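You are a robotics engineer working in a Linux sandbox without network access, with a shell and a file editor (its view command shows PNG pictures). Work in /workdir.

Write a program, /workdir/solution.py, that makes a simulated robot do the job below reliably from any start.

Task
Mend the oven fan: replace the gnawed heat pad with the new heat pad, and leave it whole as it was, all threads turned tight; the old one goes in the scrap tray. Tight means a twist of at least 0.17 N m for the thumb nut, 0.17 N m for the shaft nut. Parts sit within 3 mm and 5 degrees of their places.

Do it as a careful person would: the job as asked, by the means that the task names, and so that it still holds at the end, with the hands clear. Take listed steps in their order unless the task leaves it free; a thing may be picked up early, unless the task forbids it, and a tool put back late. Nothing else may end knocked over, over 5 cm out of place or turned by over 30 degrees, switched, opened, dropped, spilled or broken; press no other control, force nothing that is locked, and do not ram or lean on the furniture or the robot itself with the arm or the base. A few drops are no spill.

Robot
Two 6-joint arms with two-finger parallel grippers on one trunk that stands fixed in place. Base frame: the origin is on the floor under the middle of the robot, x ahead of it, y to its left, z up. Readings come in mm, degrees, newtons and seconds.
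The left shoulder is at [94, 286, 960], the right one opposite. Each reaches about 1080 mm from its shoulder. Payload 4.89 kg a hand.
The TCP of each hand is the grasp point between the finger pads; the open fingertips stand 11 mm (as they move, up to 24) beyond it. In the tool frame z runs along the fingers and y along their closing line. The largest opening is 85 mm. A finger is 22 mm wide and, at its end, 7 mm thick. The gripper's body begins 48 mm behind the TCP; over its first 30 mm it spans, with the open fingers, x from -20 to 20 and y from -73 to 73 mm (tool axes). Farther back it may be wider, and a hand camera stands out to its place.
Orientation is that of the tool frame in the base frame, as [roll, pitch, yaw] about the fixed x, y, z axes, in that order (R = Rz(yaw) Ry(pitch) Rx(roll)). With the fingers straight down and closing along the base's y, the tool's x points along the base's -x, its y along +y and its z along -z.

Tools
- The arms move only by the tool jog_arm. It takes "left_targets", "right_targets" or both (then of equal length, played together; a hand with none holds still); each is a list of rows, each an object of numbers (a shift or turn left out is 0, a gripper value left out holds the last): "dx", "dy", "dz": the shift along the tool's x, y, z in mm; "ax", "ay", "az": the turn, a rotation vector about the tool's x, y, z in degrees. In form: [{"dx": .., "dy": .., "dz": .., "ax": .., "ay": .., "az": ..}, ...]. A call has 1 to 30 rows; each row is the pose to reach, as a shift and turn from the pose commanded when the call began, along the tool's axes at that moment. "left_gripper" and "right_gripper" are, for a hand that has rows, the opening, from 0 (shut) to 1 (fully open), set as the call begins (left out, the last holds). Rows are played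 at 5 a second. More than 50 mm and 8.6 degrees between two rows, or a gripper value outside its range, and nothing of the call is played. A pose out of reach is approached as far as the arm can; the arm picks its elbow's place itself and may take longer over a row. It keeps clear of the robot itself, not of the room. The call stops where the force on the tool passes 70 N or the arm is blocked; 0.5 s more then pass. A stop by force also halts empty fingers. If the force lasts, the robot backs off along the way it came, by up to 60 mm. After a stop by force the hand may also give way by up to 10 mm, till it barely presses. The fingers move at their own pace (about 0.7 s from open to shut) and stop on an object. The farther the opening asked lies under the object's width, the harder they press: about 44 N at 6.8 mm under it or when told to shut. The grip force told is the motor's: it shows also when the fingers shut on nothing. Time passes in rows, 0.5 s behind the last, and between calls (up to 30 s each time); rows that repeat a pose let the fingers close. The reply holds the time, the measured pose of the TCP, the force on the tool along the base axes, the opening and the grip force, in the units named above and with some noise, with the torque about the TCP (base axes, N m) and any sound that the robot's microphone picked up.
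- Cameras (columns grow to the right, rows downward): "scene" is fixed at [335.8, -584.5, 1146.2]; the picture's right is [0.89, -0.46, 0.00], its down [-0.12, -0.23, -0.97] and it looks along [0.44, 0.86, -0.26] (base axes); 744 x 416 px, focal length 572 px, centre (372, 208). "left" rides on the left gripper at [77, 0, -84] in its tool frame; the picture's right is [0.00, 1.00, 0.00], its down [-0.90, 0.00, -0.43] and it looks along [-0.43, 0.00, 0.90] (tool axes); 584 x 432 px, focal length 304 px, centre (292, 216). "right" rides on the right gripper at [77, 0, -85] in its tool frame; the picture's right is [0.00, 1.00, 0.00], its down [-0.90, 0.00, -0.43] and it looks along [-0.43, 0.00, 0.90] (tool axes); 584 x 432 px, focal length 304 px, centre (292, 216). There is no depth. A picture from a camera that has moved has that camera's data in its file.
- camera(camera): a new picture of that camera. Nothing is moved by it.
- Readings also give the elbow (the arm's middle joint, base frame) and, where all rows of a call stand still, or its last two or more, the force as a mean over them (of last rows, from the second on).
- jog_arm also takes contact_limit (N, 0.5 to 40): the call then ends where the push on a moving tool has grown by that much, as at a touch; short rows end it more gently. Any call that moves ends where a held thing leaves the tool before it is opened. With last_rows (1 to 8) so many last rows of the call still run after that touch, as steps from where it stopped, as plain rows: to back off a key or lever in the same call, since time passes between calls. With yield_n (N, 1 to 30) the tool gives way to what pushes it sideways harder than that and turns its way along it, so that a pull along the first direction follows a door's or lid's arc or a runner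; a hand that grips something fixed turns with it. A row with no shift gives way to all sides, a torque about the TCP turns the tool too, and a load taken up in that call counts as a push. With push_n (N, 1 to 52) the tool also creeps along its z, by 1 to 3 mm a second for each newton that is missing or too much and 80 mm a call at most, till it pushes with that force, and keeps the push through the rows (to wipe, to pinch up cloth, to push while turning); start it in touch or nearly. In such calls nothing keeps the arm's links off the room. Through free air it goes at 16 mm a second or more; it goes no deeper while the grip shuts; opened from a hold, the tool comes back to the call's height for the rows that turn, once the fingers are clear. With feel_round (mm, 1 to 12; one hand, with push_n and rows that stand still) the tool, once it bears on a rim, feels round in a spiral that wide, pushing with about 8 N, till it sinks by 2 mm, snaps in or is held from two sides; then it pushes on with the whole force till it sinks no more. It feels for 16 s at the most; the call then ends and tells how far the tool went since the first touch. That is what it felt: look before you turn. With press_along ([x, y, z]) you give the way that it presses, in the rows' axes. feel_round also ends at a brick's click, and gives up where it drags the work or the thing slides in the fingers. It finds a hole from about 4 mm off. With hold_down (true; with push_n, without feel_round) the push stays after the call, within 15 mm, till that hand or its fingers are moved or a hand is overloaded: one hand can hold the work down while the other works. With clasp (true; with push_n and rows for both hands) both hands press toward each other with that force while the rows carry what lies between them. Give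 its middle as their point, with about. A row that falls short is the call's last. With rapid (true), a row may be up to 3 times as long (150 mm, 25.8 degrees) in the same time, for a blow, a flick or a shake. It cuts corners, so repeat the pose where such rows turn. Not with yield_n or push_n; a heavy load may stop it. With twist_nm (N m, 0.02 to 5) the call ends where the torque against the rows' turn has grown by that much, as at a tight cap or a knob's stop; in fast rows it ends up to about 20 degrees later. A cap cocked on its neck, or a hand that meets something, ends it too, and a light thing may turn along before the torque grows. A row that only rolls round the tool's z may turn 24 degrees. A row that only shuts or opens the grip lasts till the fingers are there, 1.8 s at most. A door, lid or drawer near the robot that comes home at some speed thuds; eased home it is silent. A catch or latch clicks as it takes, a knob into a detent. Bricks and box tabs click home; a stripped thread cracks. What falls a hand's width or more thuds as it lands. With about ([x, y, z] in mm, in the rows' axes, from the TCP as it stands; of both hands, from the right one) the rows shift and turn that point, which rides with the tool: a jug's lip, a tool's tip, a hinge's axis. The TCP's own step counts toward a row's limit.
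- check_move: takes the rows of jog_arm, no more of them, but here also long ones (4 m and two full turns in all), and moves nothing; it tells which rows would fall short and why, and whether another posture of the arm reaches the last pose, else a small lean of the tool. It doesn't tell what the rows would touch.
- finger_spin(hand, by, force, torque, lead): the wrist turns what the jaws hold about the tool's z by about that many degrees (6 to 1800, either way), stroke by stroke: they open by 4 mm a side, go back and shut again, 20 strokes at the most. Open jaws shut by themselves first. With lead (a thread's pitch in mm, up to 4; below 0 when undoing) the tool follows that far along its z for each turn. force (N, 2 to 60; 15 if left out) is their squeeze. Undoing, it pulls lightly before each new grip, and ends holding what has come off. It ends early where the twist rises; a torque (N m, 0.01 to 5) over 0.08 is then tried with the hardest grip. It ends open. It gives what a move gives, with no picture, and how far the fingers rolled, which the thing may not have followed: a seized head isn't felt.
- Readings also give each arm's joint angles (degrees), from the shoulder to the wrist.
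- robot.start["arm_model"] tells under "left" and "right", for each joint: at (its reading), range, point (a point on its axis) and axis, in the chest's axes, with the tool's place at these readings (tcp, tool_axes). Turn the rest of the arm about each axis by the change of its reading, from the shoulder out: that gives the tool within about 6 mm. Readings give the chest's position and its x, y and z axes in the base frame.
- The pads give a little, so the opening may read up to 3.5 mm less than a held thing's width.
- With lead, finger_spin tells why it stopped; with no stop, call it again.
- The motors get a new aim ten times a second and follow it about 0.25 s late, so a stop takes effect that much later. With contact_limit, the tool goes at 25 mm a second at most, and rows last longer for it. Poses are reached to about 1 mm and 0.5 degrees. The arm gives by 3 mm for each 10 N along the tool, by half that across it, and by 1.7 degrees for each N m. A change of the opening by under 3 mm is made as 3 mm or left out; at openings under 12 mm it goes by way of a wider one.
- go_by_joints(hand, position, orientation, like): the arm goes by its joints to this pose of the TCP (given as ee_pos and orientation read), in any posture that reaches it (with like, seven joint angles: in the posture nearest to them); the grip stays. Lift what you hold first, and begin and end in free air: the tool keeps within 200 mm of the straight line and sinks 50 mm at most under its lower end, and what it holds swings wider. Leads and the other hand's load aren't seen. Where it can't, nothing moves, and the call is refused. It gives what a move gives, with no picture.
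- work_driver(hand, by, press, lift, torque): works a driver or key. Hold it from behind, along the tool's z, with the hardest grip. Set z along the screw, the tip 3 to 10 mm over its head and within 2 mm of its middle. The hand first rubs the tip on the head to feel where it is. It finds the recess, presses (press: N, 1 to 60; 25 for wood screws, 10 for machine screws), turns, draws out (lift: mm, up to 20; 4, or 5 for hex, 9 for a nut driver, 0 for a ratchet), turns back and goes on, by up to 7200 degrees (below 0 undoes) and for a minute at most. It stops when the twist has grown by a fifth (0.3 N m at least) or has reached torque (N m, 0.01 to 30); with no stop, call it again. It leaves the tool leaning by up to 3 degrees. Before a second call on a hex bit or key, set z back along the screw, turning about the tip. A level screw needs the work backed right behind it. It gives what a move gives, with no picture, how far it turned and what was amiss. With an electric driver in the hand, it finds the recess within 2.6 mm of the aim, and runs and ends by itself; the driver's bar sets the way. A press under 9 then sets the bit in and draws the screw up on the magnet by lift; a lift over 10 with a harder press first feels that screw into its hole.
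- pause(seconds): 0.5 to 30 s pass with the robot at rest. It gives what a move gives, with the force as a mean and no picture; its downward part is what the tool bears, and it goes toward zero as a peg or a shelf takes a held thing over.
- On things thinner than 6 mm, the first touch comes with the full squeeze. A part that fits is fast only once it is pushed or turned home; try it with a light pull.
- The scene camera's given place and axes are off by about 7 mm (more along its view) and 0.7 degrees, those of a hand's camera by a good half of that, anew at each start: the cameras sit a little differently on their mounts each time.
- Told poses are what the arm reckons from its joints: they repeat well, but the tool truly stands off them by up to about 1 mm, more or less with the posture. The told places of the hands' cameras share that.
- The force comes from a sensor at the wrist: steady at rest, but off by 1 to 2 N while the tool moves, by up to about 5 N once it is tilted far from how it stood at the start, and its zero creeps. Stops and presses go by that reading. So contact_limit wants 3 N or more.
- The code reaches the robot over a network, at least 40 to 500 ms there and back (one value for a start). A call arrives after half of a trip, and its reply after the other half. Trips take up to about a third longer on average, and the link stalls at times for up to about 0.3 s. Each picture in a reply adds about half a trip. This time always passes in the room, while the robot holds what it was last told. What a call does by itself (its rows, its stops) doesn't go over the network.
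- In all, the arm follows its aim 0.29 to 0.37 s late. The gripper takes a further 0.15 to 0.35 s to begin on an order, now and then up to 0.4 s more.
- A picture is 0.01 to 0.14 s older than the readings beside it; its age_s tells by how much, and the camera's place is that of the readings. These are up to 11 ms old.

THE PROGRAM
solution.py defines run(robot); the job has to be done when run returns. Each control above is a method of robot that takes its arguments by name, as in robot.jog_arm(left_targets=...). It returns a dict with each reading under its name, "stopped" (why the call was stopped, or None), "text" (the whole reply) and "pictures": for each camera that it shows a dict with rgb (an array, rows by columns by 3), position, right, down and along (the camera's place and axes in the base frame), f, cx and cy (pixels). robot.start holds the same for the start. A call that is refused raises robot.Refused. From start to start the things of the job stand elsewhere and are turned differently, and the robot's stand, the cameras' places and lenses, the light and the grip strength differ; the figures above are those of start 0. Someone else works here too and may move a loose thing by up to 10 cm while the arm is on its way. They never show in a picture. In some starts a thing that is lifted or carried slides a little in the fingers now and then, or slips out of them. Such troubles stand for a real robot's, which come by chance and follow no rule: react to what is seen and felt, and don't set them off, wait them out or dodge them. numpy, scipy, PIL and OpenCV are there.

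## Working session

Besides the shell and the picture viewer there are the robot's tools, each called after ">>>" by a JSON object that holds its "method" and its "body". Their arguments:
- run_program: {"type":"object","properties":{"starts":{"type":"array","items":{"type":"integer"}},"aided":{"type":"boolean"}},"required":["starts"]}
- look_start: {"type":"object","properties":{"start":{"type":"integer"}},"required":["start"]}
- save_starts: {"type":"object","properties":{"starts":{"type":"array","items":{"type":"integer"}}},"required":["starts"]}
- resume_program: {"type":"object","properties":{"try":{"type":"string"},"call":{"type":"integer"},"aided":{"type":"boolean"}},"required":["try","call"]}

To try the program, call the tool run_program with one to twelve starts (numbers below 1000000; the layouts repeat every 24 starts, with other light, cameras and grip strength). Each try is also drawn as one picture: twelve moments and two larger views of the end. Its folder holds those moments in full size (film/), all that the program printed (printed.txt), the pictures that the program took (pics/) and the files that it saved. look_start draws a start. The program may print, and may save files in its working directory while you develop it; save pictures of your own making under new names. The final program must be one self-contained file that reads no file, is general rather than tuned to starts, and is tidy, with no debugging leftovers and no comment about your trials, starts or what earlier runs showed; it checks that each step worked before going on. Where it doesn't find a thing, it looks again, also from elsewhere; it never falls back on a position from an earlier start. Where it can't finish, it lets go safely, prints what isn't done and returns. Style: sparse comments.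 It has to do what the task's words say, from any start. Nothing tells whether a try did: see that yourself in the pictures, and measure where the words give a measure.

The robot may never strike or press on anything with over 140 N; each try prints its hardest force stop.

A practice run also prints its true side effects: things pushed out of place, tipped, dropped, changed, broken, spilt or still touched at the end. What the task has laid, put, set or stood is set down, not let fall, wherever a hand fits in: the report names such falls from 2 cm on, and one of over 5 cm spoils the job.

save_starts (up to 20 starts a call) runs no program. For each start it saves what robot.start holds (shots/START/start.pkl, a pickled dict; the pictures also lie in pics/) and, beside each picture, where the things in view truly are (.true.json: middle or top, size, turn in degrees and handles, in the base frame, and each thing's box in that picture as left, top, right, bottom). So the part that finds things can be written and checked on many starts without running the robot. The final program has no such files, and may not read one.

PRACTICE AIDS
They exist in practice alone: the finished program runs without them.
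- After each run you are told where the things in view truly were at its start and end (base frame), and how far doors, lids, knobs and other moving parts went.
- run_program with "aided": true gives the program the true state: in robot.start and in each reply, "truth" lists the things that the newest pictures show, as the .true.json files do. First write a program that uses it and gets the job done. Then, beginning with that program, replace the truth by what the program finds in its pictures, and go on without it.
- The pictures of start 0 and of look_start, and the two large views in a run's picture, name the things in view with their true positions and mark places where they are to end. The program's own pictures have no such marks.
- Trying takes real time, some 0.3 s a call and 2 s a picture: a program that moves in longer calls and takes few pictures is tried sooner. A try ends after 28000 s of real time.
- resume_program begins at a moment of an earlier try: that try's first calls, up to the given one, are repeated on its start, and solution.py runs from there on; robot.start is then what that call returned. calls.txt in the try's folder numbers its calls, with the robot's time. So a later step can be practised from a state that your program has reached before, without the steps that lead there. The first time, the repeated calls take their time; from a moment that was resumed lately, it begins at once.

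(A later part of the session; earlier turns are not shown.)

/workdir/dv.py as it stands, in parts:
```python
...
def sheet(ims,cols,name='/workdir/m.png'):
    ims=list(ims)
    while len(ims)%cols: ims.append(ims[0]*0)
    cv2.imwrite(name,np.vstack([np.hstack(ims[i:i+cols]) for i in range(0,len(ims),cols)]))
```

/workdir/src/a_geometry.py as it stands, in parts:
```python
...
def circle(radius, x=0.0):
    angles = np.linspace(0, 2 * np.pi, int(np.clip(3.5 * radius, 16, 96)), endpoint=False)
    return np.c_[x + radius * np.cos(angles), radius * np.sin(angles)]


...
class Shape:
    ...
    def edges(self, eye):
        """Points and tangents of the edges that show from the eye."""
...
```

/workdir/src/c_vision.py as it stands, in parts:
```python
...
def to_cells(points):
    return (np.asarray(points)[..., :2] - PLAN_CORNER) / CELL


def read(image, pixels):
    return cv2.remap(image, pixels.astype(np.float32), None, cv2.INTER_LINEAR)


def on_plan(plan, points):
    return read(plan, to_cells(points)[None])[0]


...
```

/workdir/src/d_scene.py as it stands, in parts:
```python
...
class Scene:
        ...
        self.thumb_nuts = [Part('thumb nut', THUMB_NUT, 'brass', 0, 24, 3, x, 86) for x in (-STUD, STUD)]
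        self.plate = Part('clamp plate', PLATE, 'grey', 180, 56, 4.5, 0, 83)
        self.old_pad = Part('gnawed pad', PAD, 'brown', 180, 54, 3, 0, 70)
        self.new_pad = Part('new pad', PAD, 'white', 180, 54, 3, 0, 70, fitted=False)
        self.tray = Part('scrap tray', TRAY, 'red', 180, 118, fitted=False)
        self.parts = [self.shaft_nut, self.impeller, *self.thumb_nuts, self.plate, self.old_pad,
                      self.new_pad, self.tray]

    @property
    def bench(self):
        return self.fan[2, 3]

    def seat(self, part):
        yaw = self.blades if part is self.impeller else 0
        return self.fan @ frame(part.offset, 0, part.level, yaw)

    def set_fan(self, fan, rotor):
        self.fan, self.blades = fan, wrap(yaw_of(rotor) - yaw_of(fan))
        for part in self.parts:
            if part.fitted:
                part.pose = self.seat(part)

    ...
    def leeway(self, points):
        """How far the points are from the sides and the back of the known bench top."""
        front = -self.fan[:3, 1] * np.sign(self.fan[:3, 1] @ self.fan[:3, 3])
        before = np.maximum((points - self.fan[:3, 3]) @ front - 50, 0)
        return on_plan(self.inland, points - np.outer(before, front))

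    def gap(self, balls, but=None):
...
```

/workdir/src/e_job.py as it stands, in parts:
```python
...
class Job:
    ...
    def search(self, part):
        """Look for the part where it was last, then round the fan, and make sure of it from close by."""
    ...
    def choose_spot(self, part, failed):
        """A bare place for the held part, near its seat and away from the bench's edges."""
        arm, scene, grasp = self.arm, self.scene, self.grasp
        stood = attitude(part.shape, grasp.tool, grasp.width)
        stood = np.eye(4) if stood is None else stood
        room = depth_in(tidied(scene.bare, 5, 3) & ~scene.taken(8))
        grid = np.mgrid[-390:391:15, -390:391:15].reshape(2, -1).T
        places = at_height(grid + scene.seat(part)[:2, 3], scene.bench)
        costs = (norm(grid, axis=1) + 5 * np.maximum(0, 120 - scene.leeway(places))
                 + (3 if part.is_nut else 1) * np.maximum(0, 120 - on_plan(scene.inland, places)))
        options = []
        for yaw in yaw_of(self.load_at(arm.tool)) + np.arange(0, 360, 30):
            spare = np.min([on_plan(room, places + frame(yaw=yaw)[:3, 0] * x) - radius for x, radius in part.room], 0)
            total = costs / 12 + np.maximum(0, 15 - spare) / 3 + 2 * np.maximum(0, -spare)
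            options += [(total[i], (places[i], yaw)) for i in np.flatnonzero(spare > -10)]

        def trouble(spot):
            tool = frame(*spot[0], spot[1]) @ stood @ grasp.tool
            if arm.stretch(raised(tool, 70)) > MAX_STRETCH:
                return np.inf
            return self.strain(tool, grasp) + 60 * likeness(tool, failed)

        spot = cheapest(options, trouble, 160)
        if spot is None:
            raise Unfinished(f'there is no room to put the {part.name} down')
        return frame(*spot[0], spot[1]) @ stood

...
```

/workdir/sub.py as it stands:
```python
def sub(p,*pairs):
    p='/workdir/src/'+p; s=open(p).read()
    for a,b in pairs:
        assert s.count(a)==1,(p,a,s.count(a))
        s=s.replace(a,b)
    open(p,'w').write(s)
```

```bash
cd /workdir; python ev.py 036 | cut -c1-260; sed -n '/INJECT impeller/,$p' runs/036_start43/log.txt | cut -c1-200; grep -B8 'INJECT impeller' runs/036_start43/log.txt | cut -c1-200; grep -v '^ok      ' reg23.txt | cut -c1-220; wc -l reg23.txt; diff <(cut -d' ' -f1-5 base9.txt) <(cut -d' ' -f1-5 new9.txt) | head -30
```

```text
036_start29 peaks 0.29/5 0.33/2 0.33/1
     #70 set_down RAISED Slipped('the shaft nut slipped out of the fingers')
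     #70 park RAISED Slipped('the shaft nut slipped out of the fingers')
     #70 remove RAISED Slipped('the shaft nut slipped out of the fingers')
     #230 lay_in_tray RAISED Slipped('the gnawed pad slipped out of the fingers')
     #230 scrap RAISED Slipped('the gnawed pad slipped out of the fingers')
     #277 slip_over RAISED Slipped('the new pad slipped out of the fingers')
     #277 refit RAISED Slipped('the new pad slipped out of the fingers')
     #322 slip_over RAISED Slipped('the clamp plate slipped out of the fingers')
     #322 refit RAISED Slipped('the clamp plate slipped out of the fingers')
036_start30 peaks 0.38/1 0.34/5 0.33/2
     #139 set_down RAISED Slipped('the thumb nut slipped out of the fingers')
     #139 park RAISED Slipped('the thumb nut slipped out of the fingers')
     #139 remove RAISED Slipped('the thumb nut slipped out of the fingers')
     #211 >> heard: thud [737.6, 155.6, 826.9] [0.1, -0.6, 0.1] [0.06, -0.01, 0.01] 36.3
     #213 set_down RAISED Slipped('the thumb nut slipped out of the fingers')
     #213 park RAISED Slipped('the thumb nut slipped out of the fingers')
     #213 remove RAISED Slipped('the thumb nut slipped out of the fingers')
     #241 set_down RAISED Slipped('the clamp plate slipped out of the fingers')
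     #241 park RAISED Slipped('the clamp plate slipped out of the fingers')
     #241 remove RAISED Slipped('the clamp plate slipped out of the fingers')
     #268 lay_in_tray RAISED Slipped('the gnawed pad slipped out of the fingers')
     #268 scrap RAISED Slipped('the gnawed pad slipped out of the fingers')
     #342 slide gnawed pad [   0.6    1.6   -4.6    7.7    5.8 -359.3]  t5  t4
     #354 unseen scrap tray
036_start37 peaks 0.37/2 0.35/4 0.31/2
     #82 >> stopped in row 5 (left hand): the held thing left the tool; the commanded pose is now the measured one [867
     #83 pick RAISED Slipped('the impeller slipped out of the fingers')
     #83 remove RAISED Slipped('the impeller slipped out of the fingers')
     #161 >> heard: thud [942.9, 391.6, 809.0] [-0.1, -0.6, 0.2] [0.11, -0.02, 0.01] 36.3
     #163 set_down RAISED Slipped('the thumb nut slipped out of the fingers')
     #163 park RAISED Slipped('the thumb nut slipped out of the fingers')
     #163 remove RAISED Slipped('the thumb nut slipped out of the fingers')
     #272 slip_over RAISED Slipped('the new pad slipped out of the fingers')
     #272 refit RAISED Slipped('the new pad slipped out of the fingers')
     #332 slip_over RAISED Slipped('the thumb nut slipped out of the fingers')
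     #332 refit RAISED Slipped('the thumb nut slipped out of the fingers')
     #501 slip_over RAISED Slipped('the shaft nut slipped out of the fingers')
     #501 refit RAISED Slipped('the shaft nut slipped out of the fingers')
036_start38 peaks 0.29/3 0.32/1 0.34/8
     #68 >> heard: thud [817.4, 461.9, 824.3] [0.1, -0.5, 0.4] [0.08, 0.02, 0.01] 36.0
     #70 set_down RAISED Slipped('the shaft nut slipped out of the fingers')
     #70 park RAISED Slipped('the shaft nut slipped out of the fingers')
     #70 remove RAISED Slipped('the shaft nut slipped out of the fingers')
     #98 set_down RAISED Slipped('the impeller slipped out of the fingers')
     #98 park RAISED Slipped('the impeller slipped out of the fingers')
     #98 remove RAISED Slipped('the impeller slipped out of the fingers')
     #240 >> heard: thud [692.9, 472.7, 830.1] [1.4, -0.1, -0.2] [0.01, 0.19, 0.02] 68.5
     #242 set_down RAISED Slipped('the clamp plate slipped out of the fingers')
     #242 park RAISED Slipped('the clamp plate slipped out of the fingers')
     #242 remove RAISED Slipped('the clamp plate slipped out of the fingers')
     #322 slip_over RAISED Slipped('the clamp plate slipped out of the fingers')
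     #322 refit RAISED Slipped('the clamp plate slipped out of the fingers')
     #353 moved thumb nut-52 17
036_start42 peaks 0.32/5 0.41/6 0.33/5
     #68 >> heard: thud [928.4, 397.7, 806.6] [-0.9, -0.5, 0.2] [0.05, -0.11, 0.0] 36.0
     #70 set_down RAISED Slipped('the shaft nut slipped out of the fingers')
     #70 park RAISED Slipped('the shaft nut slipped out of the fingers')
     #70 remove RAISED Slipped('the shaft nut slipped out of the fingers')
     #151 set_down RAISED Slipped('the thumb nut slipped out of the fingers')
     #151 park RAISED Slipped('the thumb nut slipped out of the fingers')
     #151 remove RAISED Slipped('the thumb nut slipped out of the fingers')
     #224 set_down RAISED Slipped('the thumb nut slipped out of the fingers')
     #224 park RAISED Slipped('the thumb nut slipped out of the fingers')
     #224 remove RAISED Slipped('the thumb nut slipped out of the fingers')
     #317 slip_over RAISED Slipped('the thumb nut slipped out of the fingers')
     #317 refit RAISED Slipped('the thumb nut slipped out of the fingers')
     #406 >> heard: thud [872.2, 314.9, 881.2] [-0.7, -0.7, 0.0] [0.1, -0.09, 0.0] 36.0
     #408 slip_over RAISED Slipped('the thumb nut slipped out of the fingers')
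036_start43 peaks
     #85 >> heard: thud [831.7, 411.8, 889.3] [-0.3, 0.0, -0.3] [0.01, -0.04, 0.01] 14.4
     #86 set_down RAISED Slipped('the impeller slipped out of the fingers')
     #86 park RAISED Slipped('the impeller slipped out of the fingers')
     #86 remove RAISED Slipped('the impeller slipped out of the fingers')
  182.8 #83         INJECT impeller <866.8 384.5 898.0 y2.9 t0.1>
  185.7 #85            >> heard: thud [831.7, 411.8, 889.3] [-0.3, 0.0, -0.3] [0.01, -0.04, 0.01] 14.4
  185.7 #85         release
  187.0 #86       set_down RAISED Slipped('the impeller slipped out of the fingers')
  187.0 #86     park RAISED Slipped('the impeller slipped out of the fingers')
  187.0 #86   remove RAISED Slipped('the impeller slipped out of the fingers')
  187.0 #86   search impeller
  201.2 #92     identify (view20 view21 view22) impeller <830.9 411.9 859.4 y5.2 t0.0> -> False <830.9 411.9 859.4 y5.2 t0.0> 0.05 T[605.0, 443.0, 9.0] y-96.0 t0 z[0.0, 18.0]
  227.5 #99     identify (view23 view24 view25) impeller <918.0 347.6 738.9 y4.1 t180.0> -> False <830.9 411.9 859.4 y5.2 t0.0> 0.05 T[605.0, 443.0, 9.0] y-96.0 t0 z[0.0, 18.0]
  254.1 #106    identify (view26 view27 view28) impeller <881.8 154.5 738.9 y4.1 t180.0> -> False <830.9 411.9 859.4 y5.2 t0.0> 0.05 T[605.0, 443.0, 9.0] y-96.0 t0 z[0.0, 18.0]
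  279.4 #113    identify (view29 view30 view31) impeller <854.5 533.5 738.9 y4.1 t180.0> -> False <830.9 411.9 859.4 y5.2 t0.0> 0.05 T[605.0, 443.0, 9.0] y-96.0 t0 z[0.0, 18.0]
  306.4 #120    identify (view32 view33 view34) impeller <891.8 14.8 738.9 y4.1 t178.5> -> True <1064.5 283.6 802.5 y-8.3 t90.0> 0.81 alt 0.78/t81 T[605.0, 443.0, 9.0] y-96.0 t0 z[0.0, 18.0]
  329.4 #128    identify (view35 view36 view37 view38) impeller <1064.5 283.6 802.5 y-8.3 t90.0> -> False <1064.5 283.6 802.5 y-8.3 t90.0> 0.05 T[605.0, 443.0, 9.0] y-96.0 t0 z[0.0, 18.0]
  329.4 #128  search RAISED Unfinished('the impeller is not to be seen')
  329.4 #128  withdraw
  347.7 #131  cpu 79
  169.6 #75       locate view16 impeller -> True <918.1 347.7 848.9 y-0.1 t0.0> 1.18 T[918.0, 347.0, 859.0] y-90.0 t0 z[850.0, 868.0]
  173.2 #77       locate view17 impeller -> True <918.1 347.3 848.9 y-0.1 t0.0> 1.15 T[918.0, 347.0, 859.0] y-90.0 t0 z[850.0, 868.0]
  176.4 #79       locate view18 impeller -> True <918.0 347.2 848.9 y-0.1 t0.0> 1.10 T[918.0, 347.0, 859.0] y-90.0 t0 z[850.0, 868.0]
  178.4 #81       take impeller <917.9 347.5 848.9 y-0.1 t0.0> 26 -> None [ -0.65   0.44 -29.91   0.14  -0.18 -22.59] w24.8 T[918.0, 347.0, 859.0] y-90.0 t0 z[850.0, 868.0]
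  180.7 #82     park impeller
  180.7 #82       choose_spot impeller () -> <798.0 437.6 738.9 y-30.1 t0.0> 
  180.7 #82       set_down <798.0 437.6 738.9 y-30.1 t0.0>
  180.7 #82         carry 160 high 19 rows, swing 18 -19
  182.8 #83         INJECT impeller <866.8 384.5 898.0 y2.9 t0.1>
ok  DIFF 030_start30 40+3 thumb nut True <740 128 753 t90> 0.96 err 1.0 dt 0 T [738.0, 121.0, 752.0] t90 was False [796.1 109.5 810.8] t0.0 23s ['shaft nut <742 128 740 t0>-><708 118 741 t5>']
ok  DIFF 030_start30 43+3 thumb nut True <740 129 753 t90> 0.92 err 1.7 dt 0 T [738.0, 121.0, 752.0] t90 was False [796.1 109.5 810.8] t0.0 25s ['shaft nut <742 128 740 t0>-><707 119 740 t0>']
BAD      030_start33 14+3 shaft nut True <889 329 862 t84> 0.85 err 0.8 dt 9 T [891.0, 337.0, 862.0] t93 was True [888.7 329.1 861.7] t83.8 8s 
ok  DIFF 031_start38 25+3 impeller True <776 362 800 t74> 0.71 err 1.3 dt 2 T [769.0, 364.0, 802.0] t72 was True [1157.6  359.3  740.9] t0.0 10s 
BAD      031_start38 28+4 impeller False <1158 359 741 t0> -0.05 err 392.1 dt 72 T [769.0, 364.0, 802.0] t72 was False [1157.6  359.3  740.9] t0.0 16s 
170 reg23.txt
16c16
< 020_start16 22 impeller False 
---
> 020_start16 22 impeller True [844.
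39,42d38
< 
< real	4m2.437s
< user	4m4.519s
< sys	0m1.044s
```

View /workdir/runs/036_start43/film.png

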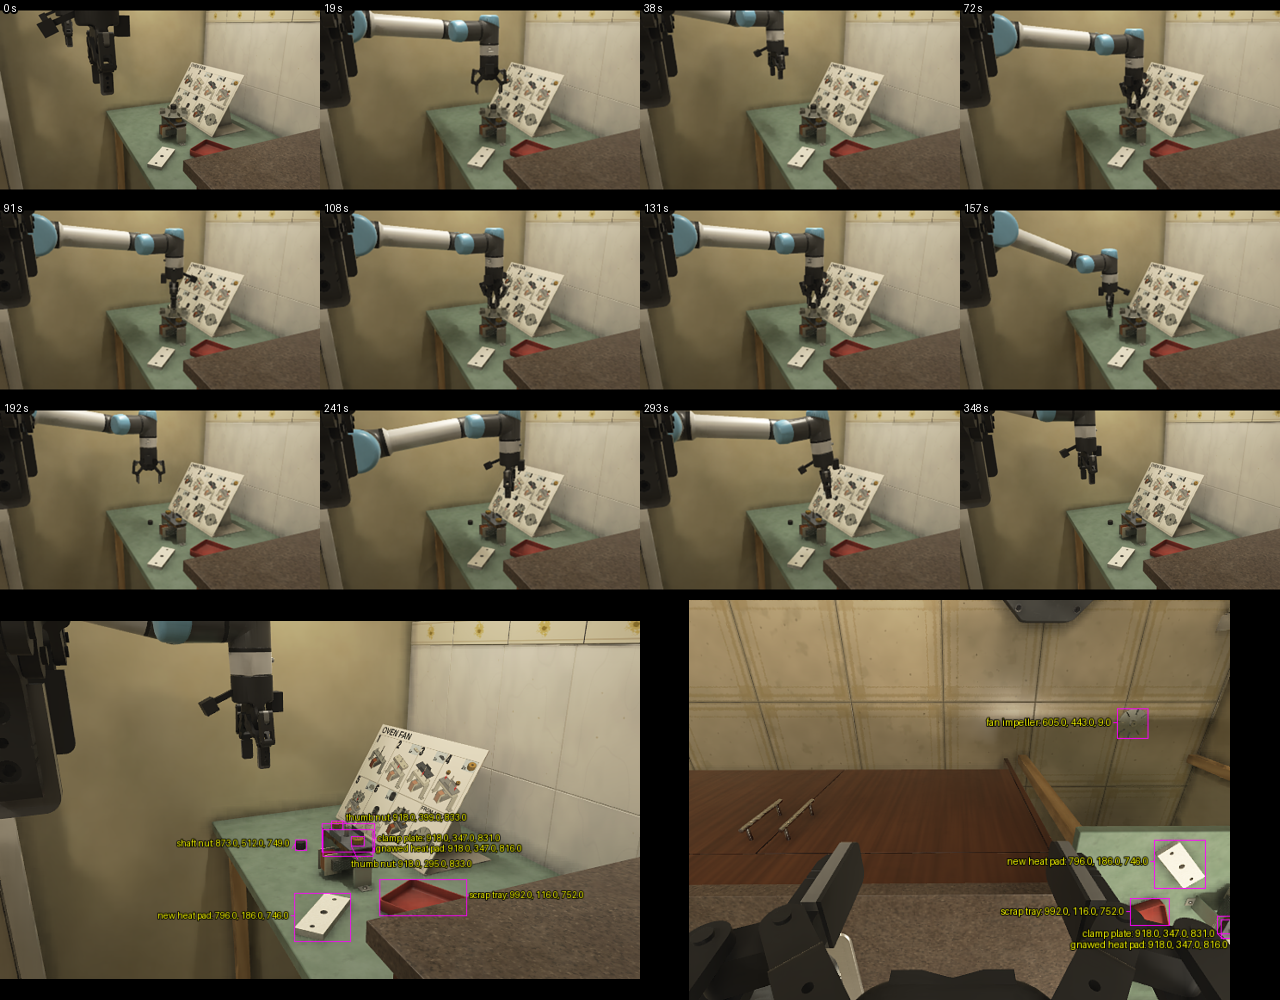

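```bash
cd /workdir && cat t19.py | head -40; grep 'start16 22' new9.txt; cat > t27.py <<'EOF'
from t9 import *
ims=[]
for run in sorted(glob.glob('runs/027*'))+sorted(glob.glob('runs/036*'))[:2]:
    im=cv2.imread(run+'/free.png'); log=open(run+'/log.txt').read()
    fx,fy=map(float,re.search(r'fan <(\S+) (\S+)',log).groups())
    im=cv2.resize(im,None,fx=2,fy=2,interpolation=cv2.INTER_NEAREST); seen=set()
    for m in re.finditer(r'choose_spot (.+?) \(.*-> <(\S+) (\S+)',log):
        if m[1] in seen: continue
        seen.add(m[1]); c=(to_cells([float(m[2]),float(m[3])])*2).astype(int)
        cv2.circle(im,tuple(map(int,c)),50 if m[1]=='impeller' else 10,{'i':(0,0,255),'s':(0,0,0),'t':(0,160,255),'c':(255,0,0)}.get(m[1][0],(0,255,0)),2)
    c=(to_cells([fx,fy])*2).astype(int); cv2.circle(im,tuple(map(int,c)),6,(255,0,255),-1)
    ims.append(cv2.getRectSubPix(im,(450,700),tuple(map(float,c))))
sheet(ims,4)
EOF
python t27.py
```

```text
# dry run: routes near the wall, grasps beside the tray
from t9 import *
exec(open('src/e_job.py').read())
def f(x): return f"<{x[0,3]:.0f} {x[1,3]:.0f} {x[2,3]:.0f} y{yaw_of(x):.0f} t{tilt_of(x):.0f}>"
def setup(run,i,hand=0):
    class R: start=pickle.load(open('/workdir/shots/3/start.pkl','rb'))
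    job=Job(R); job.arm=job.arms[hand]
    sh=load(run+'/'); sc=job.scene; sc.fan=sh[i]['fan']
    for k in range(3,i+1):
        if sh[k]['fan'] is None or sh[k]['poses'][0] is None and sh[k]['poses'][1] is None: 
            for p,q in zip(sc.parts,sh[14]['poses']): p.pose=q
        else:
            for p,q in zip(sc.parts,sh[k]['poses']): p.pose=q
        sc.chart(mkview(sh[k],sh[i]['mount']))
    return job,sh
if __name__=='__main__':
    job,sh=setup('028_start29',55); sc=job.scene; arm=job.arm; part=sc.old_pad
    g=job.choose_grasp(part,None,[]); tool=part.pose@g.tool; print(f(tool),job.clearance(tool,g,part))
    arm.aim=arm.tool=tool; job.take(part,part.pose,g.width); arm.aim=arm.tool=backed(tool,20)
    failed=[]
    for k in range(3):
        spot=job.choose_spot(part,failed); failed.append(spot@job.grasp.tool); t0=time.time(); r=job.route(job.tool_for(raised(spot,38),0),g.width)
        print(f(spot),len(r),round(time.time()-t0,1),'gaps',[round(job.wall_gap(p)) for p in r],'swings',[round(arm.swing(p)) for p in r])
    job,sh=setup('028_start30',63); sc=job.scene; arm=job.arm; part=sc.old_pad
    g=job.choose_grasp(part,None,[]); tool=part.pose@g.tool; print(f(tool),g.opening,job.clearance(tool,g,part),job.strain(tool,g,part))
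    room = depth_in(tidied(sc.top, 1, 15) & ~sc.taken(0, part)); outline = apply(part.pose, part.shape.rim)
    print([(way.round(),[on_plan(room, outline + k * way).min().round() for k in (1,4)]) for way in at_height(circle(10), 0)[::3]])
020_start16 22 impeller True [844. 439. 800.] tilt 71 yaw 76 9.3s (0.77, 71, 0) (0.77, 71, 0) (0.05, 90, 7) (0.05, 90, 7) (0.05, 0, 196)
```

View /workdir/m.png

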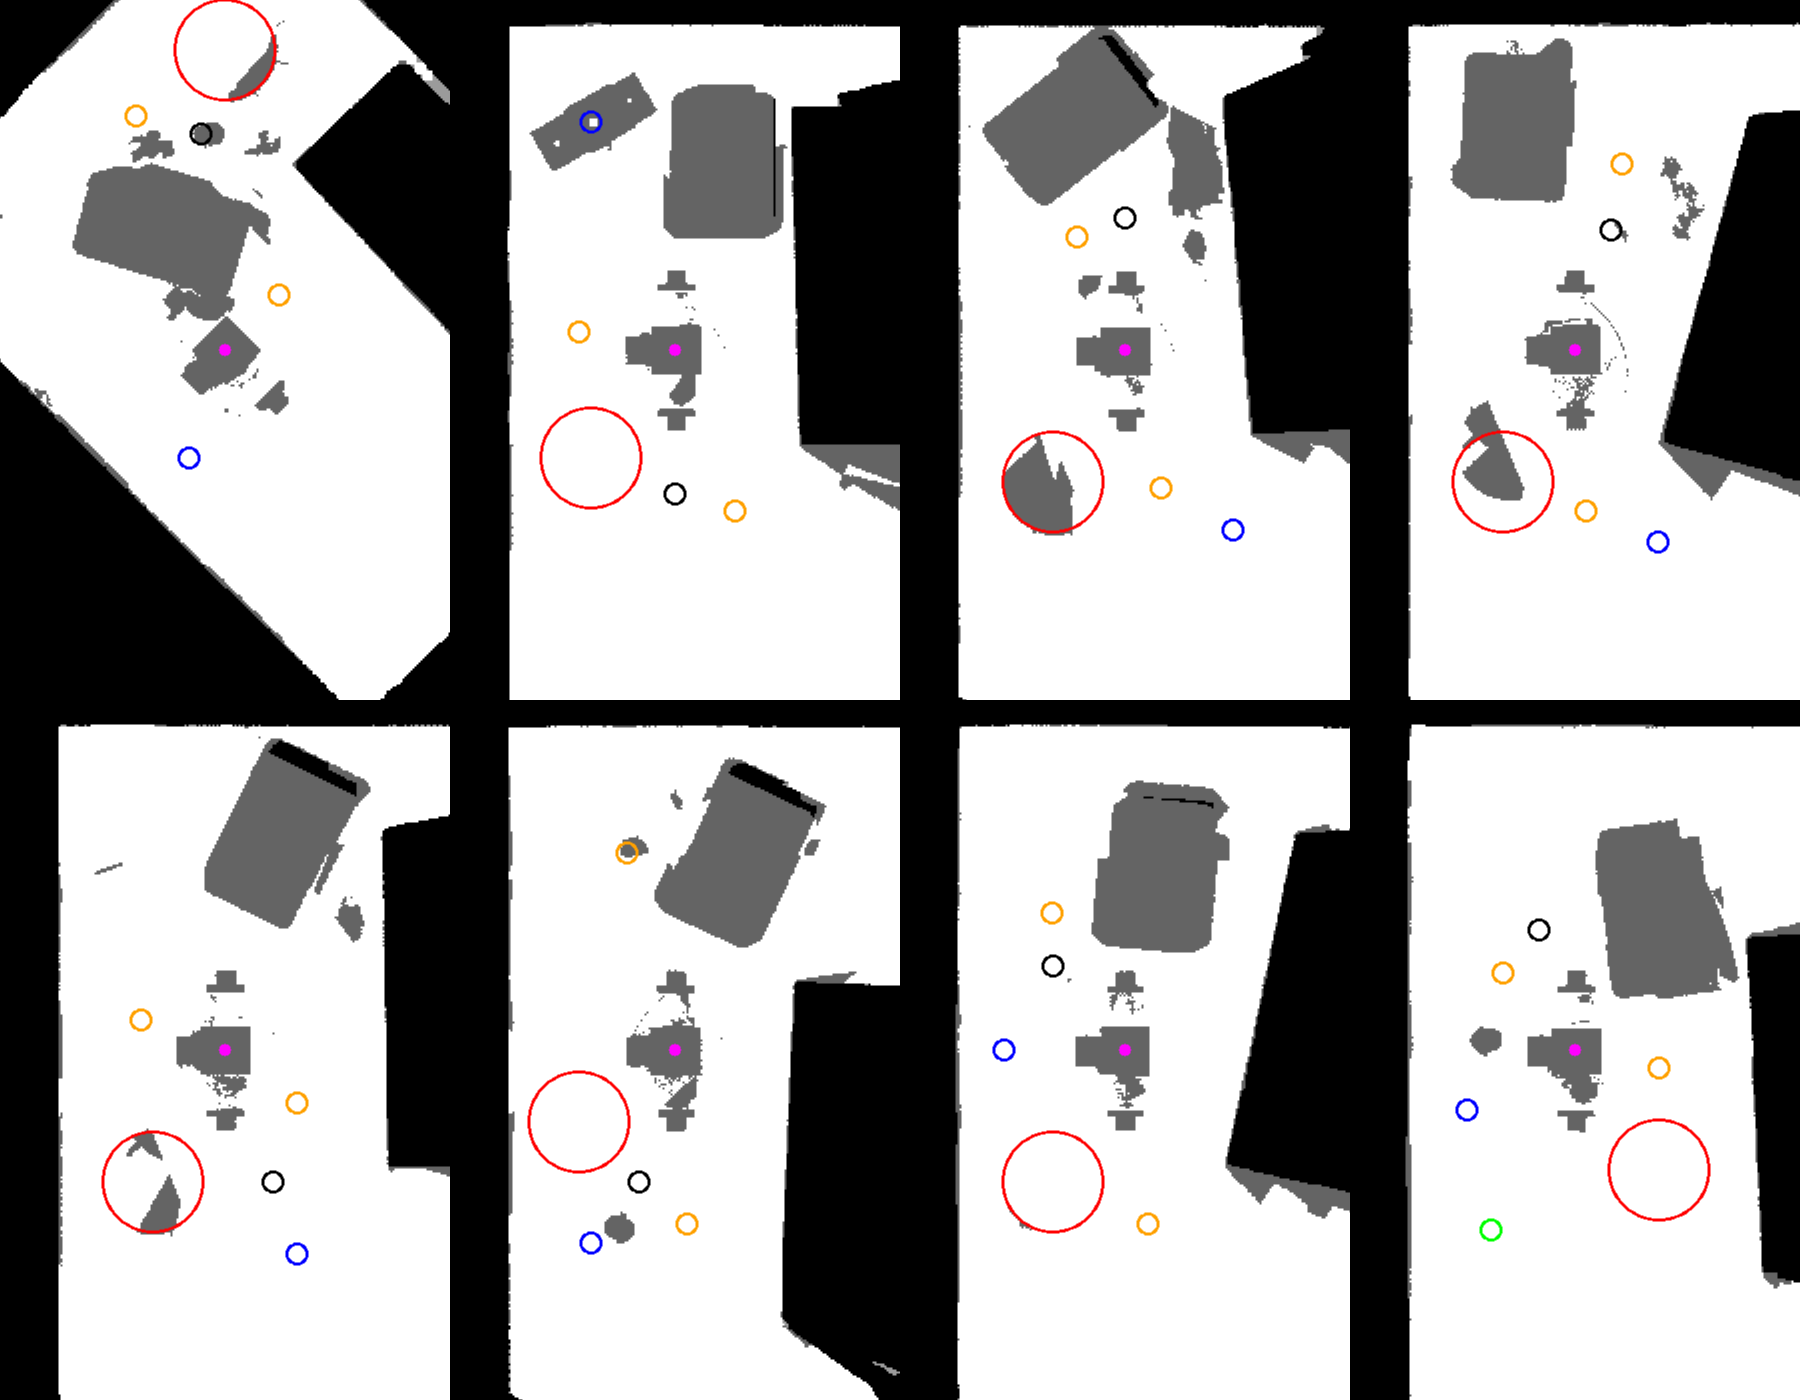

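```bash
cd /workdir && python - <<'EOF'
from sub import sub
sub('d_scene.py',
('''    def seat(self, part):
''','''    @property
    def front(self):
        return -self.fan[:3, 1] * np.sign(self.fan[:3, 1] @ self.fan[:3, 3])

    def seat(self, part):
'''),
('''        front = -self.fan[:3, 1] * np.sign(self.fan[:3, 1] @ self.fan[:3, 3])
        before = np.maximum((points - self.fan[:3, 3]) @ front - 50, 0)
        return on_plan(self.inland, points - np.outer(before, front))
''','''        before = np.maximum((points - self.fan[:3, 3]) @ self.front - 50, 0)
        return on_plan(self.inland, points - np.outer(before, self.front))
'''))
sub('e_job.py',
('''        costs = (norm(grid, axis=1) + 5 * np.maximum(0, 120 - scene.leeway(places))
                 + (3 if part.is_nut else 1) * np.maximum(0, 120 - on_plan(scene.inland, places)))
''','''        brink = np.maximum(0, 120 - on_plan(scene.inland, places))
        costs = norm(grid, axis=1) + 5 * np.maximum(0, 120 - scene.leeway(places)) + brink
        if not part.is_slab:
            costs += 2 * brink + np.maximum(0, grid @ scene.front[:2])
'''),
('"""A bare place for the held part, near its seat and away from the bench\'s edges."""','"""A bare place for the held part, near its seat and away from the bench\'s edges, the more so if it rolls."""'))
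EOF
sed -n '/#268/,$p' runs/036_start30/log.txt | grep -v 'carry\|release\|lifts_freely' | cut -c1-200 | head -150
```

```text
  646.9 #268    lay_in_tray RAISED Slipped('the gnawed pad slipped out of the fingers')
  646.9 #268  scrap RAISED Slipped('the gnawed pad slipped out of the fingers')
  646.9 #268  search gnawed pad
  659.2 #274    identify (view62 view63 view64) gnawed pad <820.2 153.0 883.3 y85.4 t0.0> -> True <820.1 79.4 740.8 y82.7 t2.1> 1.00 T[820.0, 79.0, 748.0] y-97.0 t1 z[740.0, 756.0]
  679.0 #282    identify (view65 view66 view67 view68) gnawed pad <820.1 79.4 740.8 y82.7 t2.1> -> True <819.7 79.2 740.9 y82.6 t0.0> 1.04 T[820.0, 79.0, 748.0] y-97.0 t1 z[740.0, 756.0]
  679.0 #282  scrap gnawed pad
  679.0 #282    pick gnawed pad None
  679.0 #282      choose_grasp gnawed pad None () -> <0.0 0.0 30.8 y180.0 t180.0> w54/74 
  679.0 #282      drag_clear gnawed pad
  701.2 #286        search gnawed pad
  715.2 #292          identify (view69 view70 view71) shaft nut <772.6 98.0 739.3 y87.2 t0.0> -> True <751.9 98.1 739.8 y87.2 t0.0> 1.07 T[753.0, 98.0, 749.0] y90.0 t0 z[740.0, 759.0]
  715.2 #292          identify (view69 view70 view71) gnawed pad <819.7 79.2 740.9 y82.6 t0.0> -> True <791.4 96.2 739.1 y82.9 t0.0> 0.67 T[789.0, 70.0, 746.0] y-97.0 t0 z[740.0, 753.0]
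  736.6 #300          identify (view72 view73 view74 view75) gnawed pad <791.4 96.2 739.1 y82.9 t0.0> -> False <791.4 96.2 739.1 y82.9 t0.0> 0.64 T[789.0, 70.0, 746.0] y-97.0 t0 z[740.0, 753.0]
  753.2 #306          identify (view76 view77 view78) gnawed pad <817.3 247.4 739.8 y-2.9 t180.0> -> False <791.4 96.2 739.1 y82.9 t0.0> 0.05 T[789.0, 70.0, 746.0] y-97.0 t0 z[740.0, 753.0]
  776.1 #313          identify (view79 view80 view81) gnawed pad <757.8 60.2 739.8 y-2.9 t180.0> -> False <791.4 96.2 739.1 y82.9 t0.0> 0.05 T[789.0, 70.0, 746.0] y-97.0 t0 z[740.0, 753.0]
  798.1 #320          identify (view82 view83 view84) gnawed pad <777.0 439.7 739.8 y-2.9 t180.0> -> True <791.6 95.3 741.2 y83.2 t0.0> 0.69 T[789.0, 70.0, 746.0] y-97.0 t0 z[740.0, 753.0]
  818.1 #328          identify (view85 view86 view87 view88) gnawed pad <791.6 95.3 741.2 y83.2 t0.0> -> True <791.2 93.6 739.2 y82.8 t0.0> 0.66 T[789.0, 70.0, 746.0] y-97.0 t0 z[740.0, 753.0]
  818.1 #328      choose_grasp gnawed pad None () -> <-44.0 0.0 23.3 y180.0 t180.0> w54/74 
  826.2 #330      locate view89 gnawed pad -> True <790.9 90.6 739.2 y82.8 t0.0> 0.73 T[789.0, 70.0, 746.0] y-97.0 t0 z[740.0, 753.0]
  830.3 #332      locate view90 gnawed pad -> True <790.9 90.3 739.2 y82.8 t0.0> 0.79 T[789.0, 70.0, 746.0] y-97.0 t0 z[740.0, 753.0]
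  834.1 #334      locate view91 gnawed pad -> True <790.7 89.5 739.2 y82.8 t0.0> 0.80 T[789.0, 70.0, 746.0] y-97.0 t0 z[740.0, 753.0]
  836.6 #336      take gnawed pad <790.5 89.1 739.2 y82.4 t0.0> 54 -> None [-42.44  -0.47 -23.17  -0.16   0.16 179.68] w54.1 T[789.0, 70.0, 747.0] y-98.0 t0 z[740.0, 753.0]
  838.6 #337    lay_in_tray gnawed pad
  847.6 #340      locate view93 scrap tray -> True <911.9 83.6 739.8 y81.7 t0.0> 1.19 alt 0.73/t0 T[913.0, 83.0, 752.0] y-98.0 t0 z[740.0, 765.0]
  847.6 #340      set_down <911.9 83.6 743.8 y-98.3 t0.0>
  851.0 #342        check_hold -> True [ -41.87    1.18  -27.78    7.54    5.93 -179.62] <910.2 84.1 777.2 y-97.5 t5.9> T[914.0, 102.0, 786.0] y82.0 t4 z[774.0, 798.0]
  854.8 #345    park gnawed pad
  854.8 #345      choose_spot gnawed pad () -> <712.3 472.4 743.5 y81.8 t3.1> 
  854.8 #345      set_down <712.3 472.4 743.5 y81.8 t3.1>
  868.8 #348        check_hold -> True [ -41.87   -0.37  -27.45    7.49    7.05 -179.55] <710.7 472.5 780.0 y82.1 t3.7> T[708.0, 454.0, 788.0] y-98.0 t3 z[778.0, 798.0]
  876.1 #353        locate view96 gnawed pad -> True <709.7 454.0 739.8 y81.8 t0.0> 1.00 T[710.0, 454.0, 746.0] y-98.0 t0 z[740.0, 753.0]
  876.1 #354    locate view97 scrap tray -> False <911.9 83.6 739.8 y81.7 t0.0> 0.00 T[913.0, 83.0, 752.0] y-98.0 t0 z[740.0, 765.0]
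  876.1 #354    search scrap tray
  891.9 #360      identify (view98 view99 view100) scrap tray <911.9 83.6 739.8 y81.7 t0.0> -> True <913.3 84.6 739.8 y81.9 t0.0> 0.92 T[913.0, 83.0, 752.0] y-98.0 t0 z[740.0, 765.0]
  908.4 #368      identify (view101 view102 view103 view104) scrap tray <913.3 84.6 739.8 y81.9 t0.0> -> True <912.3 81.9 739.8 y81.9 t0.0> 0.91 T[913.0, 83.0, 752.0] y-98.0 t0 z[740.0, 765.0]
  908.4 #368  scrap gnawed pad
  908.4 #368    pick gnawed pad None
  908.4 #368      choose_grasp gnawed pad None () -> <0.0 0.0 23.3 y-0.0 t180.0> w54/74 
  920.0 #371      locate view105 gnawed pad -> True <709.6 453.5 739.8 y81.8 t0.0> 1.15 T[710.0, 454.0, 746.0] y-98.0 t0 z[740.0, 753.0]
  924.2 #373      locate view106 gnawed pad -> True <709.5 453.3 739.8 y81.8 t0.0> 1.13 T[710.0, 454.0, 746.0] y-98.0 t0 z[740.0, 753.0]
  928.1 #375      locate view107 gnawed pad -> True <709.7 453.5 739.8 y81.8 t0.0> 1.11 T[710.0, 454.0, 746.0] y-98.0 t0 z[740.0, 753.0]
  930.7 #377      take gnawed pad <708.9 453.5 739.8 y81.8 t0.0> 54 -> None [  0.4    0.58 -23.42   0.2    0.1    0.09] w54.1 T[710.0, 454.0, 747.0] y-98.0 t0 z[740.0, 753.0]
  932.8 #378    lay_in_tray gnawed pad
  938.2 #380      locate view109 scrap tray -> True <911.8 82.9 739.8 y81.7 t0.0> 1.08 T[913.0, 83.0, 752.0] y-98.0 t0 z[740.0, 765.0]
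  938.2 #380      set_down <911.8 82.9 743.8 y81.7 t0.0>
  941.7 #382        check_hold -> False [  0.4    0.58 -23.42   0.2    0.1    0.09] <912.3 83.7 782.2 y81.7 t0.2> T[913.0, 84.0, 789.0] y-98.0 t0 z[782.0, 796.0]
  949.2 #387        locate view111 gnawed pad -> True <911.7 83.8 743.8 y81.7 t0.0> 1.12 T[913.0, 83.0, 750.0] y-98.0 t0 z[744.0, 757.0]
  949.2 #388    locate view112 scrap tray -> True <911.7 82.9 739.8 y81.7 t0.0> 0.93 T[913.0, 83.0, 752.0] y-98.0 t0 z[740.0, 765.0]
  949.2 #388  refit new pad
  949.2 #388    pick new pad None
  949.2 #388      choose_grasp new pad None () -> <0.0 0.0 23.3 y0.0 t180.0> w54/74 
  954.4 #390      locate view113 new pad -> True <713.1 -50.7 739.8 y45.4 t0.0> 1.24 alt 0.79/t0 T[714.0, -51.0, 746.0] y45.0 t0 z[740.0, 753.0]
  958.8 #392      locate view114 new pad -> True <713.0 -50.8 739.8 y45.4 t0.0> 1.31 T[714.0, -51.0, 746.0] y45.0 t0 z[740.0, 753.0]
  962.8 #394      locate view115 new pad -> True <713.1 -50.9 739.8 y45.4 t0.0> 1.16 T[714.0, -51.0, 746.0] y45.0 t0 z[740.0, 753.0]
  965.6 #396      take new pad <712.8 -50.6 739.8 y45.6 t0.0> 54 -> None [ -0.03   0.67 -22.82   0.     0.1    0.05] w54.1 T[714.0, -51.0, 747.0] y46.0 t0 z[740.0, 753.0]
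  967.6 #397    slip_over new pad
  972.4 #399      check_hold -> True [  0.82   1.08 -23.17  -0.11  -0.19   0.11] <816.0 248.9 889.6 y90.1 t0.1> T[817.0, 249.0, 897.0] y90.0 t0 z[890.0, 903.0]
  982.2 #404    seat_error new pad -> (0.62 0.49 0.58) T[818.0, 247.0, 816.0] y90.0 t0 z[810.0, 823.0]
  982.2 #404  refit clamp plate
  982.2 #404    pick clamp plate <817.3 247.4 822.8 y90.0 t0.0>
  982.2 #404      choose_grasp clamp plate <817.3 247.4 822.8 y90.0 t0.0> () -> <0.0 0.0 24.3 y180.0 t180.0> w56/76 
  989.7 #407      locate view119 clamp plate -> True <680.6 278.3 739.8 y92.4 t0.0> 1.01 T[681.0, 278.0, 748.0] y-88.0 t0 z[740.0, 756.0]
  994.1 #409      locate view120 clamp plate -> True <680.6 278.3 739.8 y92.4 t0.0> 1.03 T[681.0, 278.0, 748.0] y-88.0 t0 z[740.0, 756.0]
  998.1 #411      locate view121 clamp plate -> True <680.7 278.2 739.8 y92.3 t0.0> 1.02 T[681.0, 278.0, 748.0] y-88.0 t0 z[740.0, 756.0]
 1000.7 #413      take clamp plate <680.0 278.1 739.8 y92.3 t0.0> 56 -> None [ -0.52  -0.64 -24.52   0.31  -0.16 179.91] w56.1 T[681.0, 278.0, 748.0] y-88.0 t0 z[740.0, 756.0]
 1002.5 #414    slip_over clamp plate
 1004.5 #415      INJECT clamp plate <724.2 268.7 834.9 y91.5 t0.1>
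 1006.5 #416         >> heard: thud [769.2, 257.6, 919.5] [-0.3, -0.5, 0.5] [0.04, -0.06, -0.01] 68.3
 1009.2 #418    slip_over RAISED Slipped('the clamp plate slipped out of the fingers')
 1009.2 #418  refit RAISED Slipped('the clamp plate slipped out of the fingers')
 1009.2 #418  search clamp plate
 1021.2 #424    identify (view123 view124 view125) clamp plate <768.4 258.0 895.0 y90.9 t0.0> -> True <724.3 268.7 739.8 y91.7 t0.0> 0.95 alt 0.59/t0 T[725.0, 268.0, 748.0] y-88.0 t0 z[740.0, 756.0]
 1042.8 #432    identify (view126 view127 view128 view129) clamp plate <724.3 268.7 739.8 y91.7 t0.0> -> True <724.2 268.6 739.8 y91.7 t0.0> 0.96 T[725.0, 268.0, 748.0] y-88.0 t0 z[740.0, 756.0]
 1042.8 #432  refit clamp plate
 1042.8 #432    pick clamp plate <817.3 247.4 822.8 y90.0 t0.0>
 1042.8 #432      choose_grasp clamp plate <817.3 247.4 822.8 y90.0 t0.0> () -> <20.0 0.0 31.8 y180.0 t180.0> w56/76 
 1042.8 #432      drag_clear clamp plate
 1068.4 #436        search clamp plate
 1083.6 #442          identify (view130 view131 view132) clamp plate <724.2 268.6 739.8 y91.7 t0.0> -> True <693.5 268.0 739.8 y91.9 t0.0> 0.96 T[694.0, 267.0, 748.0] y-88.0 t0 z[740.0, 756.0]
 1104.8 #450          identify (view133 view134 view135 view136) clamp plate <693.5 268.0 739.8 y91.9 t0.0> -> True <693.5 267.7 739.8 y91.8 t0.0> 0.96 T[694.0, 267.0, 748.0] y-88.0 t0 z[740.0, 756.0]
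 1104.8 #450      choose_grasp clamp plate <817.3 247.4 822.8 y90.0 t0.0> () -> <20.0 0.0 24.3 y180.0 t180.0> w56/76 
 1116.4 #452      locate view137 clamp plate -> True <693.5 267.6 739.8 y91.8 t0.0> 1.01 T[694.0, 267.0, 748.0] y-88.0 t0 z[740.0, 756.0]
 1120.7 #454      locate view138 clamp plate -> True <693.8 267.9 739.8 y91.8 t0.0> 1.05 T[694.0, 267.0, 748.0] y-88.0 t0 z[740.0, 756.0]
 1124.7 #456      locate view139 clamp plate -> True <693.5 268.1 739.8 y91.8 t0.0> 1.06 T[694.0, 267.0, 748.0] y-88.0 t0 z[740.0, 756.0]
 1127.4 #458      take clamp plate <692.8 267.9 739.8 y92.0 t0.0> 56 -> None [  19.98   -0.77  -24.58    0.16   -0.31 -179.82] w56.1 T[694.0, 267.0, 748.0] y-88.0 t0 z[740.0, 756.0]
 1129.5 #459    slip_over clamp plate
 1132.9 #461      check_hold -> False [  19.98   -0.77  -24.58    0.16   -0.31 -179.82] <817.7 247.5 890.2 y90.1 t0.2> T[819.0, 247.0, 899.0] y-90.0 t0 z[891.0, 907.0]
 1141.0 #465    seat_error clamp plate -> (0.75 0.19 0.18) T[819.0, 247.0, 831.0] y-90.0 t0 z[823.0, 839.0]
 1141.0 #465  refit thumb nut-52
 1141.0 #465    pick thumb nut-52 <817.4 195.4 825.8 y90.0 t0.0>
 1141.0 #465      choose_grasp thumb nut-52 <817.4 195.4 825.8 y90.0 t0.0> () -> <4.9 8.5 29.9 y-120.0 t165.0> w24/39 
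 1152.4 #467      locate view143 thumb nut-52 -> True <772.5 172.1 739.2 y139.1 t0.0> 1.15 T[788.0, 404.0, 747.0] y168.0 t0 z[740.0, 754.0] T[773.0, 172.0, 747.0] y165.0 t0 z[740.0, 754.0]
 1156.1 #469      locate view144 thumb nut-52 -> True <772.4 172.3 739.2 y139.1 t0.0> 1.10 T[788.0, 404.0, 747.0] y168.0 t0 z[740.0, 754.0] T[773.0, 172.0, 747.0] y165.0 t0 z[740.0, 754.0]
 1159.3 #471      locate view145 thumb nut-52 -> True <772.6 171.9 739.2 y139.1 t0.0> 1.04 T[773.0, 172.0, 747.0] y165.0 t0 z[740.0, 754.0]
 1161.1 #473      take thumb nut-52 <772.4 172.5 739.2 y139.1 t0.0> 24 -> None [  2.28  -0.02 -31.53  15.77   9.14 118.99] w24.4 T[773.0, 173.0, 747.0] y166.0 t1 z[740.0, 754.0]
 1163.1 #474  park thumb nut-52
 1163.1 #474    choose_spot thumb nut-52 () -> <712.4 180.4 739.8 y139.1 t0.0> 
 1163.1 #474    set_down <712.4 180.4 739.8 y139.1 t0.0>
 1164.5 #475      INJECT thumb nut <767.7 171.2 785.2 y139.0 t0.1>
 1169.4 #478    set_down RAISED Slipped('the thumb nut slipped out of the fingers')
 1169.4 #478  park RAISED Slipped('the thumb nut slipped out of the fingers')
 1169.4 #478  search thumb nut-52
 1185.0 #484    identify (view147 view148 view149) thumb nut-52 <768.3 170.8 840.2 y139.1 t0.0> -> True <794.5 139.8 753.3 y-12.2 t180.0> 1.05 alt 0.88/t0 T[788.0, 404.0, 747.0] y168.0 t0 z[740.0, 754
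 1205.8 #492    identify (view150 view151 view152 view153) thumb nut-52 <794.5 139.8 753.3 y-12.2 t180.0> -> True <794.5 139.5 753.3 y-15.7 t180.0> 1.06 alt 0.75/t0 T[795.0, 139.0, 747.0] y-112.0 t180
 1205.8 #492  refit thumb nut-52
 1205.8 #492    pick thumb nut-52 <817.4 195.4 825.8 y90.0 t0.0>
 1205.8 #492      choose_grasp thumb nut-52 <817.4 195.4 825.8 y90.0 t0.0> () -> <1.5 -5.7 -13.9 y-75.0 t15.0> w24/39 
 1238.5 #495      locate view154 thumb nut-52 -> True <794.6 139.6 753.3 y-15.7 t180.0> 1.12 T[795.0, 139.0, 747.0] y-112.0 t180 z[740.0, 754.0]
 1242.0 #497      locate view155 thumb nut-52 -> True <794.4 139.0 753.3 y-15.7 t180.0> 1.01 T[795.0, 139.0, 747.0] y-112.0 t180 z[740.0, 754.0]
 1245.1 #499      locate view156 thumb nut-52 -> True <794.7 139.8 753.3 y-15.7 t180.0> 0.96 T[795.0, 139.0, 747.0] y-112.0 t180 z[740.0, 754.0]
 1246.8 #501      take thumb nut-52 <793.6 140.1 753.3 y-15.7 t180.0> 24 -> None [   2.53    0.96  -15.32 -102.01 -132.62   13.38] w24.8 T[794.0, 140.0, 747.0] y-111.0 t180 z[740.0, 754.0]
 1248.8 #502  park thumb nut-52
 1248.8 #502    choose_spot thumb nut-52 () -> <697.4 270.4 753.0 y105.4 t94.2> 
 1248.8 #502    set_down <697.4 270.4 753.0 y105.4 t94.2>
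 1259.8 #504      check_hold -> False [   2.53    0.96  -15.32 -102.01 -132.62   13.38] <697.1 270.1 790.8 y105.2 t94.2> T[701.0, 265.0, 790.0] y7.0 t94 z[775.0, 805.0]
 1267.3 #508      search thumb nut-52
 1286.0 #515        identify (view159 view160 view161) thumb nut-52 <697.8 270.3 753.0 y104.5 t0.0> -> True <698.5 273.6 752.1 y-60.0 t90.0> 0.97 alt 0.91/t90 T[788.0, 404.0, 747.0] y168.0 t0 z[740.0,
 1308.5 #523        identify (view162 view163 view164 view165) thumb nut-52 <698.5 273.6 752.1 y-60.0 t90.0> -> True <698.3 273.3 750.7 y-59.7 t89.8> 0.94 alt 0.81/t86 T[788.0, 404.0, 747.0] y168.0 t0
 1308.5 #523  refit thumb nut-52
 1308.5 #523    pick thumb nut-52 <817.4 195.4 825.8 y90.0 t0.0>
 1308.5 #523      choose_grasp thumb nut-52 <817.4 195.4 825.8 y90.0 t0.0> () -> <-19.2 0.0 12.0 y180.0 t90.0> w24/39 
 1332.1 #526      locate view166 thumb nut-52 -> True <698.0 273.3 750.7 y-59.7 t89.8> 0.99 T[788.0, 404.0, 747.0] y168.0 t0 z[740.0, 754.0] T[702.0, 267.0, 752.0] y31.0 t90 z[735.0, 768.0]
 1335.6 #528      locate view167 thumb nut-52 -> True <698.3 273.0 750.7 y-59.7 t89.8> 0.92 T[788.0, 404.0, 747.0] y168.0 t0 z[740.0, 754.0] T[702.0, 267.0, 752.0] y31.0 t90 z[735.0, 768.0]
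 1338.7 #530      locate view168 thumb nut-52 -> True <697.7 273.2 750.7 y-59.7 t89.8> 0.98 T[788.0, 404.0, 747.0] y168.0 t0 z[740.0, 754.0] T[702.0, 267.0, 752.0] y31.0 t90 z[735.0, 768.0]
 1340.4 #532      take thumb nut-52 <697.4 273.1 750.7 y-59.7 t89.8> 24 -> None [  12.44    0.95  -19.06  127.28    0.13 -127.16] w23.1 T[788.0, 404.0, 747.0] y168.0 t0 z[740.0, 754.0] T[702.0, 267.0,
 1342.4 #533  park thumb nut-52
 1342.4 #533    choose_spot thumb nut-52 () -> <667.4 195.4 742.1 y-89.7 t19.6> 
 1342.4 #533    set_down <667.4 195.4 742.1 y-89.7 t19.6>
 1351.1 #535      check_hold -> False [  12.44    0.95  -19.06  127.28    0.13 -127.16] <667.9 195.8 780.7 y-89.6 t19.7> T[669.0, 194.0, 788.0] y67.0 t20 z[776.0, 800.0]
 1357.8 #539      search thumb nut-52
 1377.5 #546        identify (view171 view172 view173) thumb nut-52 <667.5 195.6 742.1 y-89.6 t0.0> -> True <668.2 196.9 739.8 y-89.6 t0.0> 1.21 alt 0.84/t36 T[669.0, 197.0, 747.0] y66.0 t0 z[740.0, 7
 1399.3 #554        identify (view174 view175 view176 view177) thumb nut-52 <668.2 196.9 739.8 y-89.6 t0.0> -> True <668.2 196.8 739.8 y-89.6 t0.0> 1.11 alt 0.75/t0 T[669.0, 197.0, 747.0] y66.0 t0 z[7
 1399.3 #554  refit thumb nut-52
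 1399.3 #554    pick thumb nut-52 <817.4 195.4 825.8 y90.0 t0.0>
 1399.3 #554      choose_grasp thumb nut-52 <817.4 195.4 825.8 y90.0 t0.0> () -> <0.0 0.0 27.2 y45.0 t180.0> w24/39 
 1414.2 #556      locate view178 thumb nut-52 -> True <667.7 197.1 739.8 y-89.6 t0.0> 1.11 T[669.0, 197.0, 747.0] y66.0 t0 z[740.0, 754.0]
 1417.8 #558      locate view179 thumb nut-52 -> True <667.8 197.1 739.8 y-89.6 t0.0> 1.15 T[669.0, 197.0, 747.0] y66.0 t0 z[740.0, 754.0]
 1421.0 #560      locate view180 thumb nut-52 -> True <667.4 197.2 739.8 y-89.6 t0.0> 1.12 T[669.0, 197.0, 747.0] y66.0 t0 z[740.0, 754.0]
 1423.0 #562      take thumb nut-52 <667.2 196.8 739.8 y-89.6 t0.0> 24 -> None [  0.33  -0.41 -27.32  -0.04   0.09 -45.32] w23.1 T[668.0, 196.0, 747.0] y67.0 t0 z[740.0, 754.0]
 1425.0 #563    slip_over thumb nut-52
 1428.3 #565      check_hold -> False [  0.33  -0.41 -27.32  -0.04   0.09 -45.32] <817.7 195.5 849.8 y-90.0 t0.0> T[819.0, 195.0, 857.0] y67.0 t0 z[850.0, 864.0]
 1438.1 #567         >> the left tool went since the first touch: [-0.2, 0.1, -0.3] | stopped in row 2 (left hand): it sank and bears again, or is held from two sides; the co [816.7, 196.4, 859.0] [1.
 1439.5 #568    screw_down thumb nut-52
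 1537.7 #608         >> stopped in row 7 (left hand): the torque grew by the amount asked; the commanded pose is now the measured one [818.0, 195.1, 853.0] [0.3, -0.3, 1.4] [0.02, -0.07, 0.03] 23.8
 1541.6 #610        tighten thumb nut-52
 1545.9 #613      tighten thumb nut-52 -> True felt [ 0.81 -0.18]
 1547.3 #615    seat_error thumb nut-52 -> (0.10 1.25 0.00) T[818.0, 195.0, 833.0] y72.0 t0 z[826.0, 840.0]
 1547.3 #615  refit thumb nut+52
 1547.3 #615    pick thumb nut+52 <817.3 299.4 825.8 y90.0 t0.0>
 1547.3 #615      choose_grasp thumb nut+52 <817.3 299.4 825.8 y90.0 t0.0> () -> <0.0 -0.0 27.2 y165.0 t180.0> w24/39 
```

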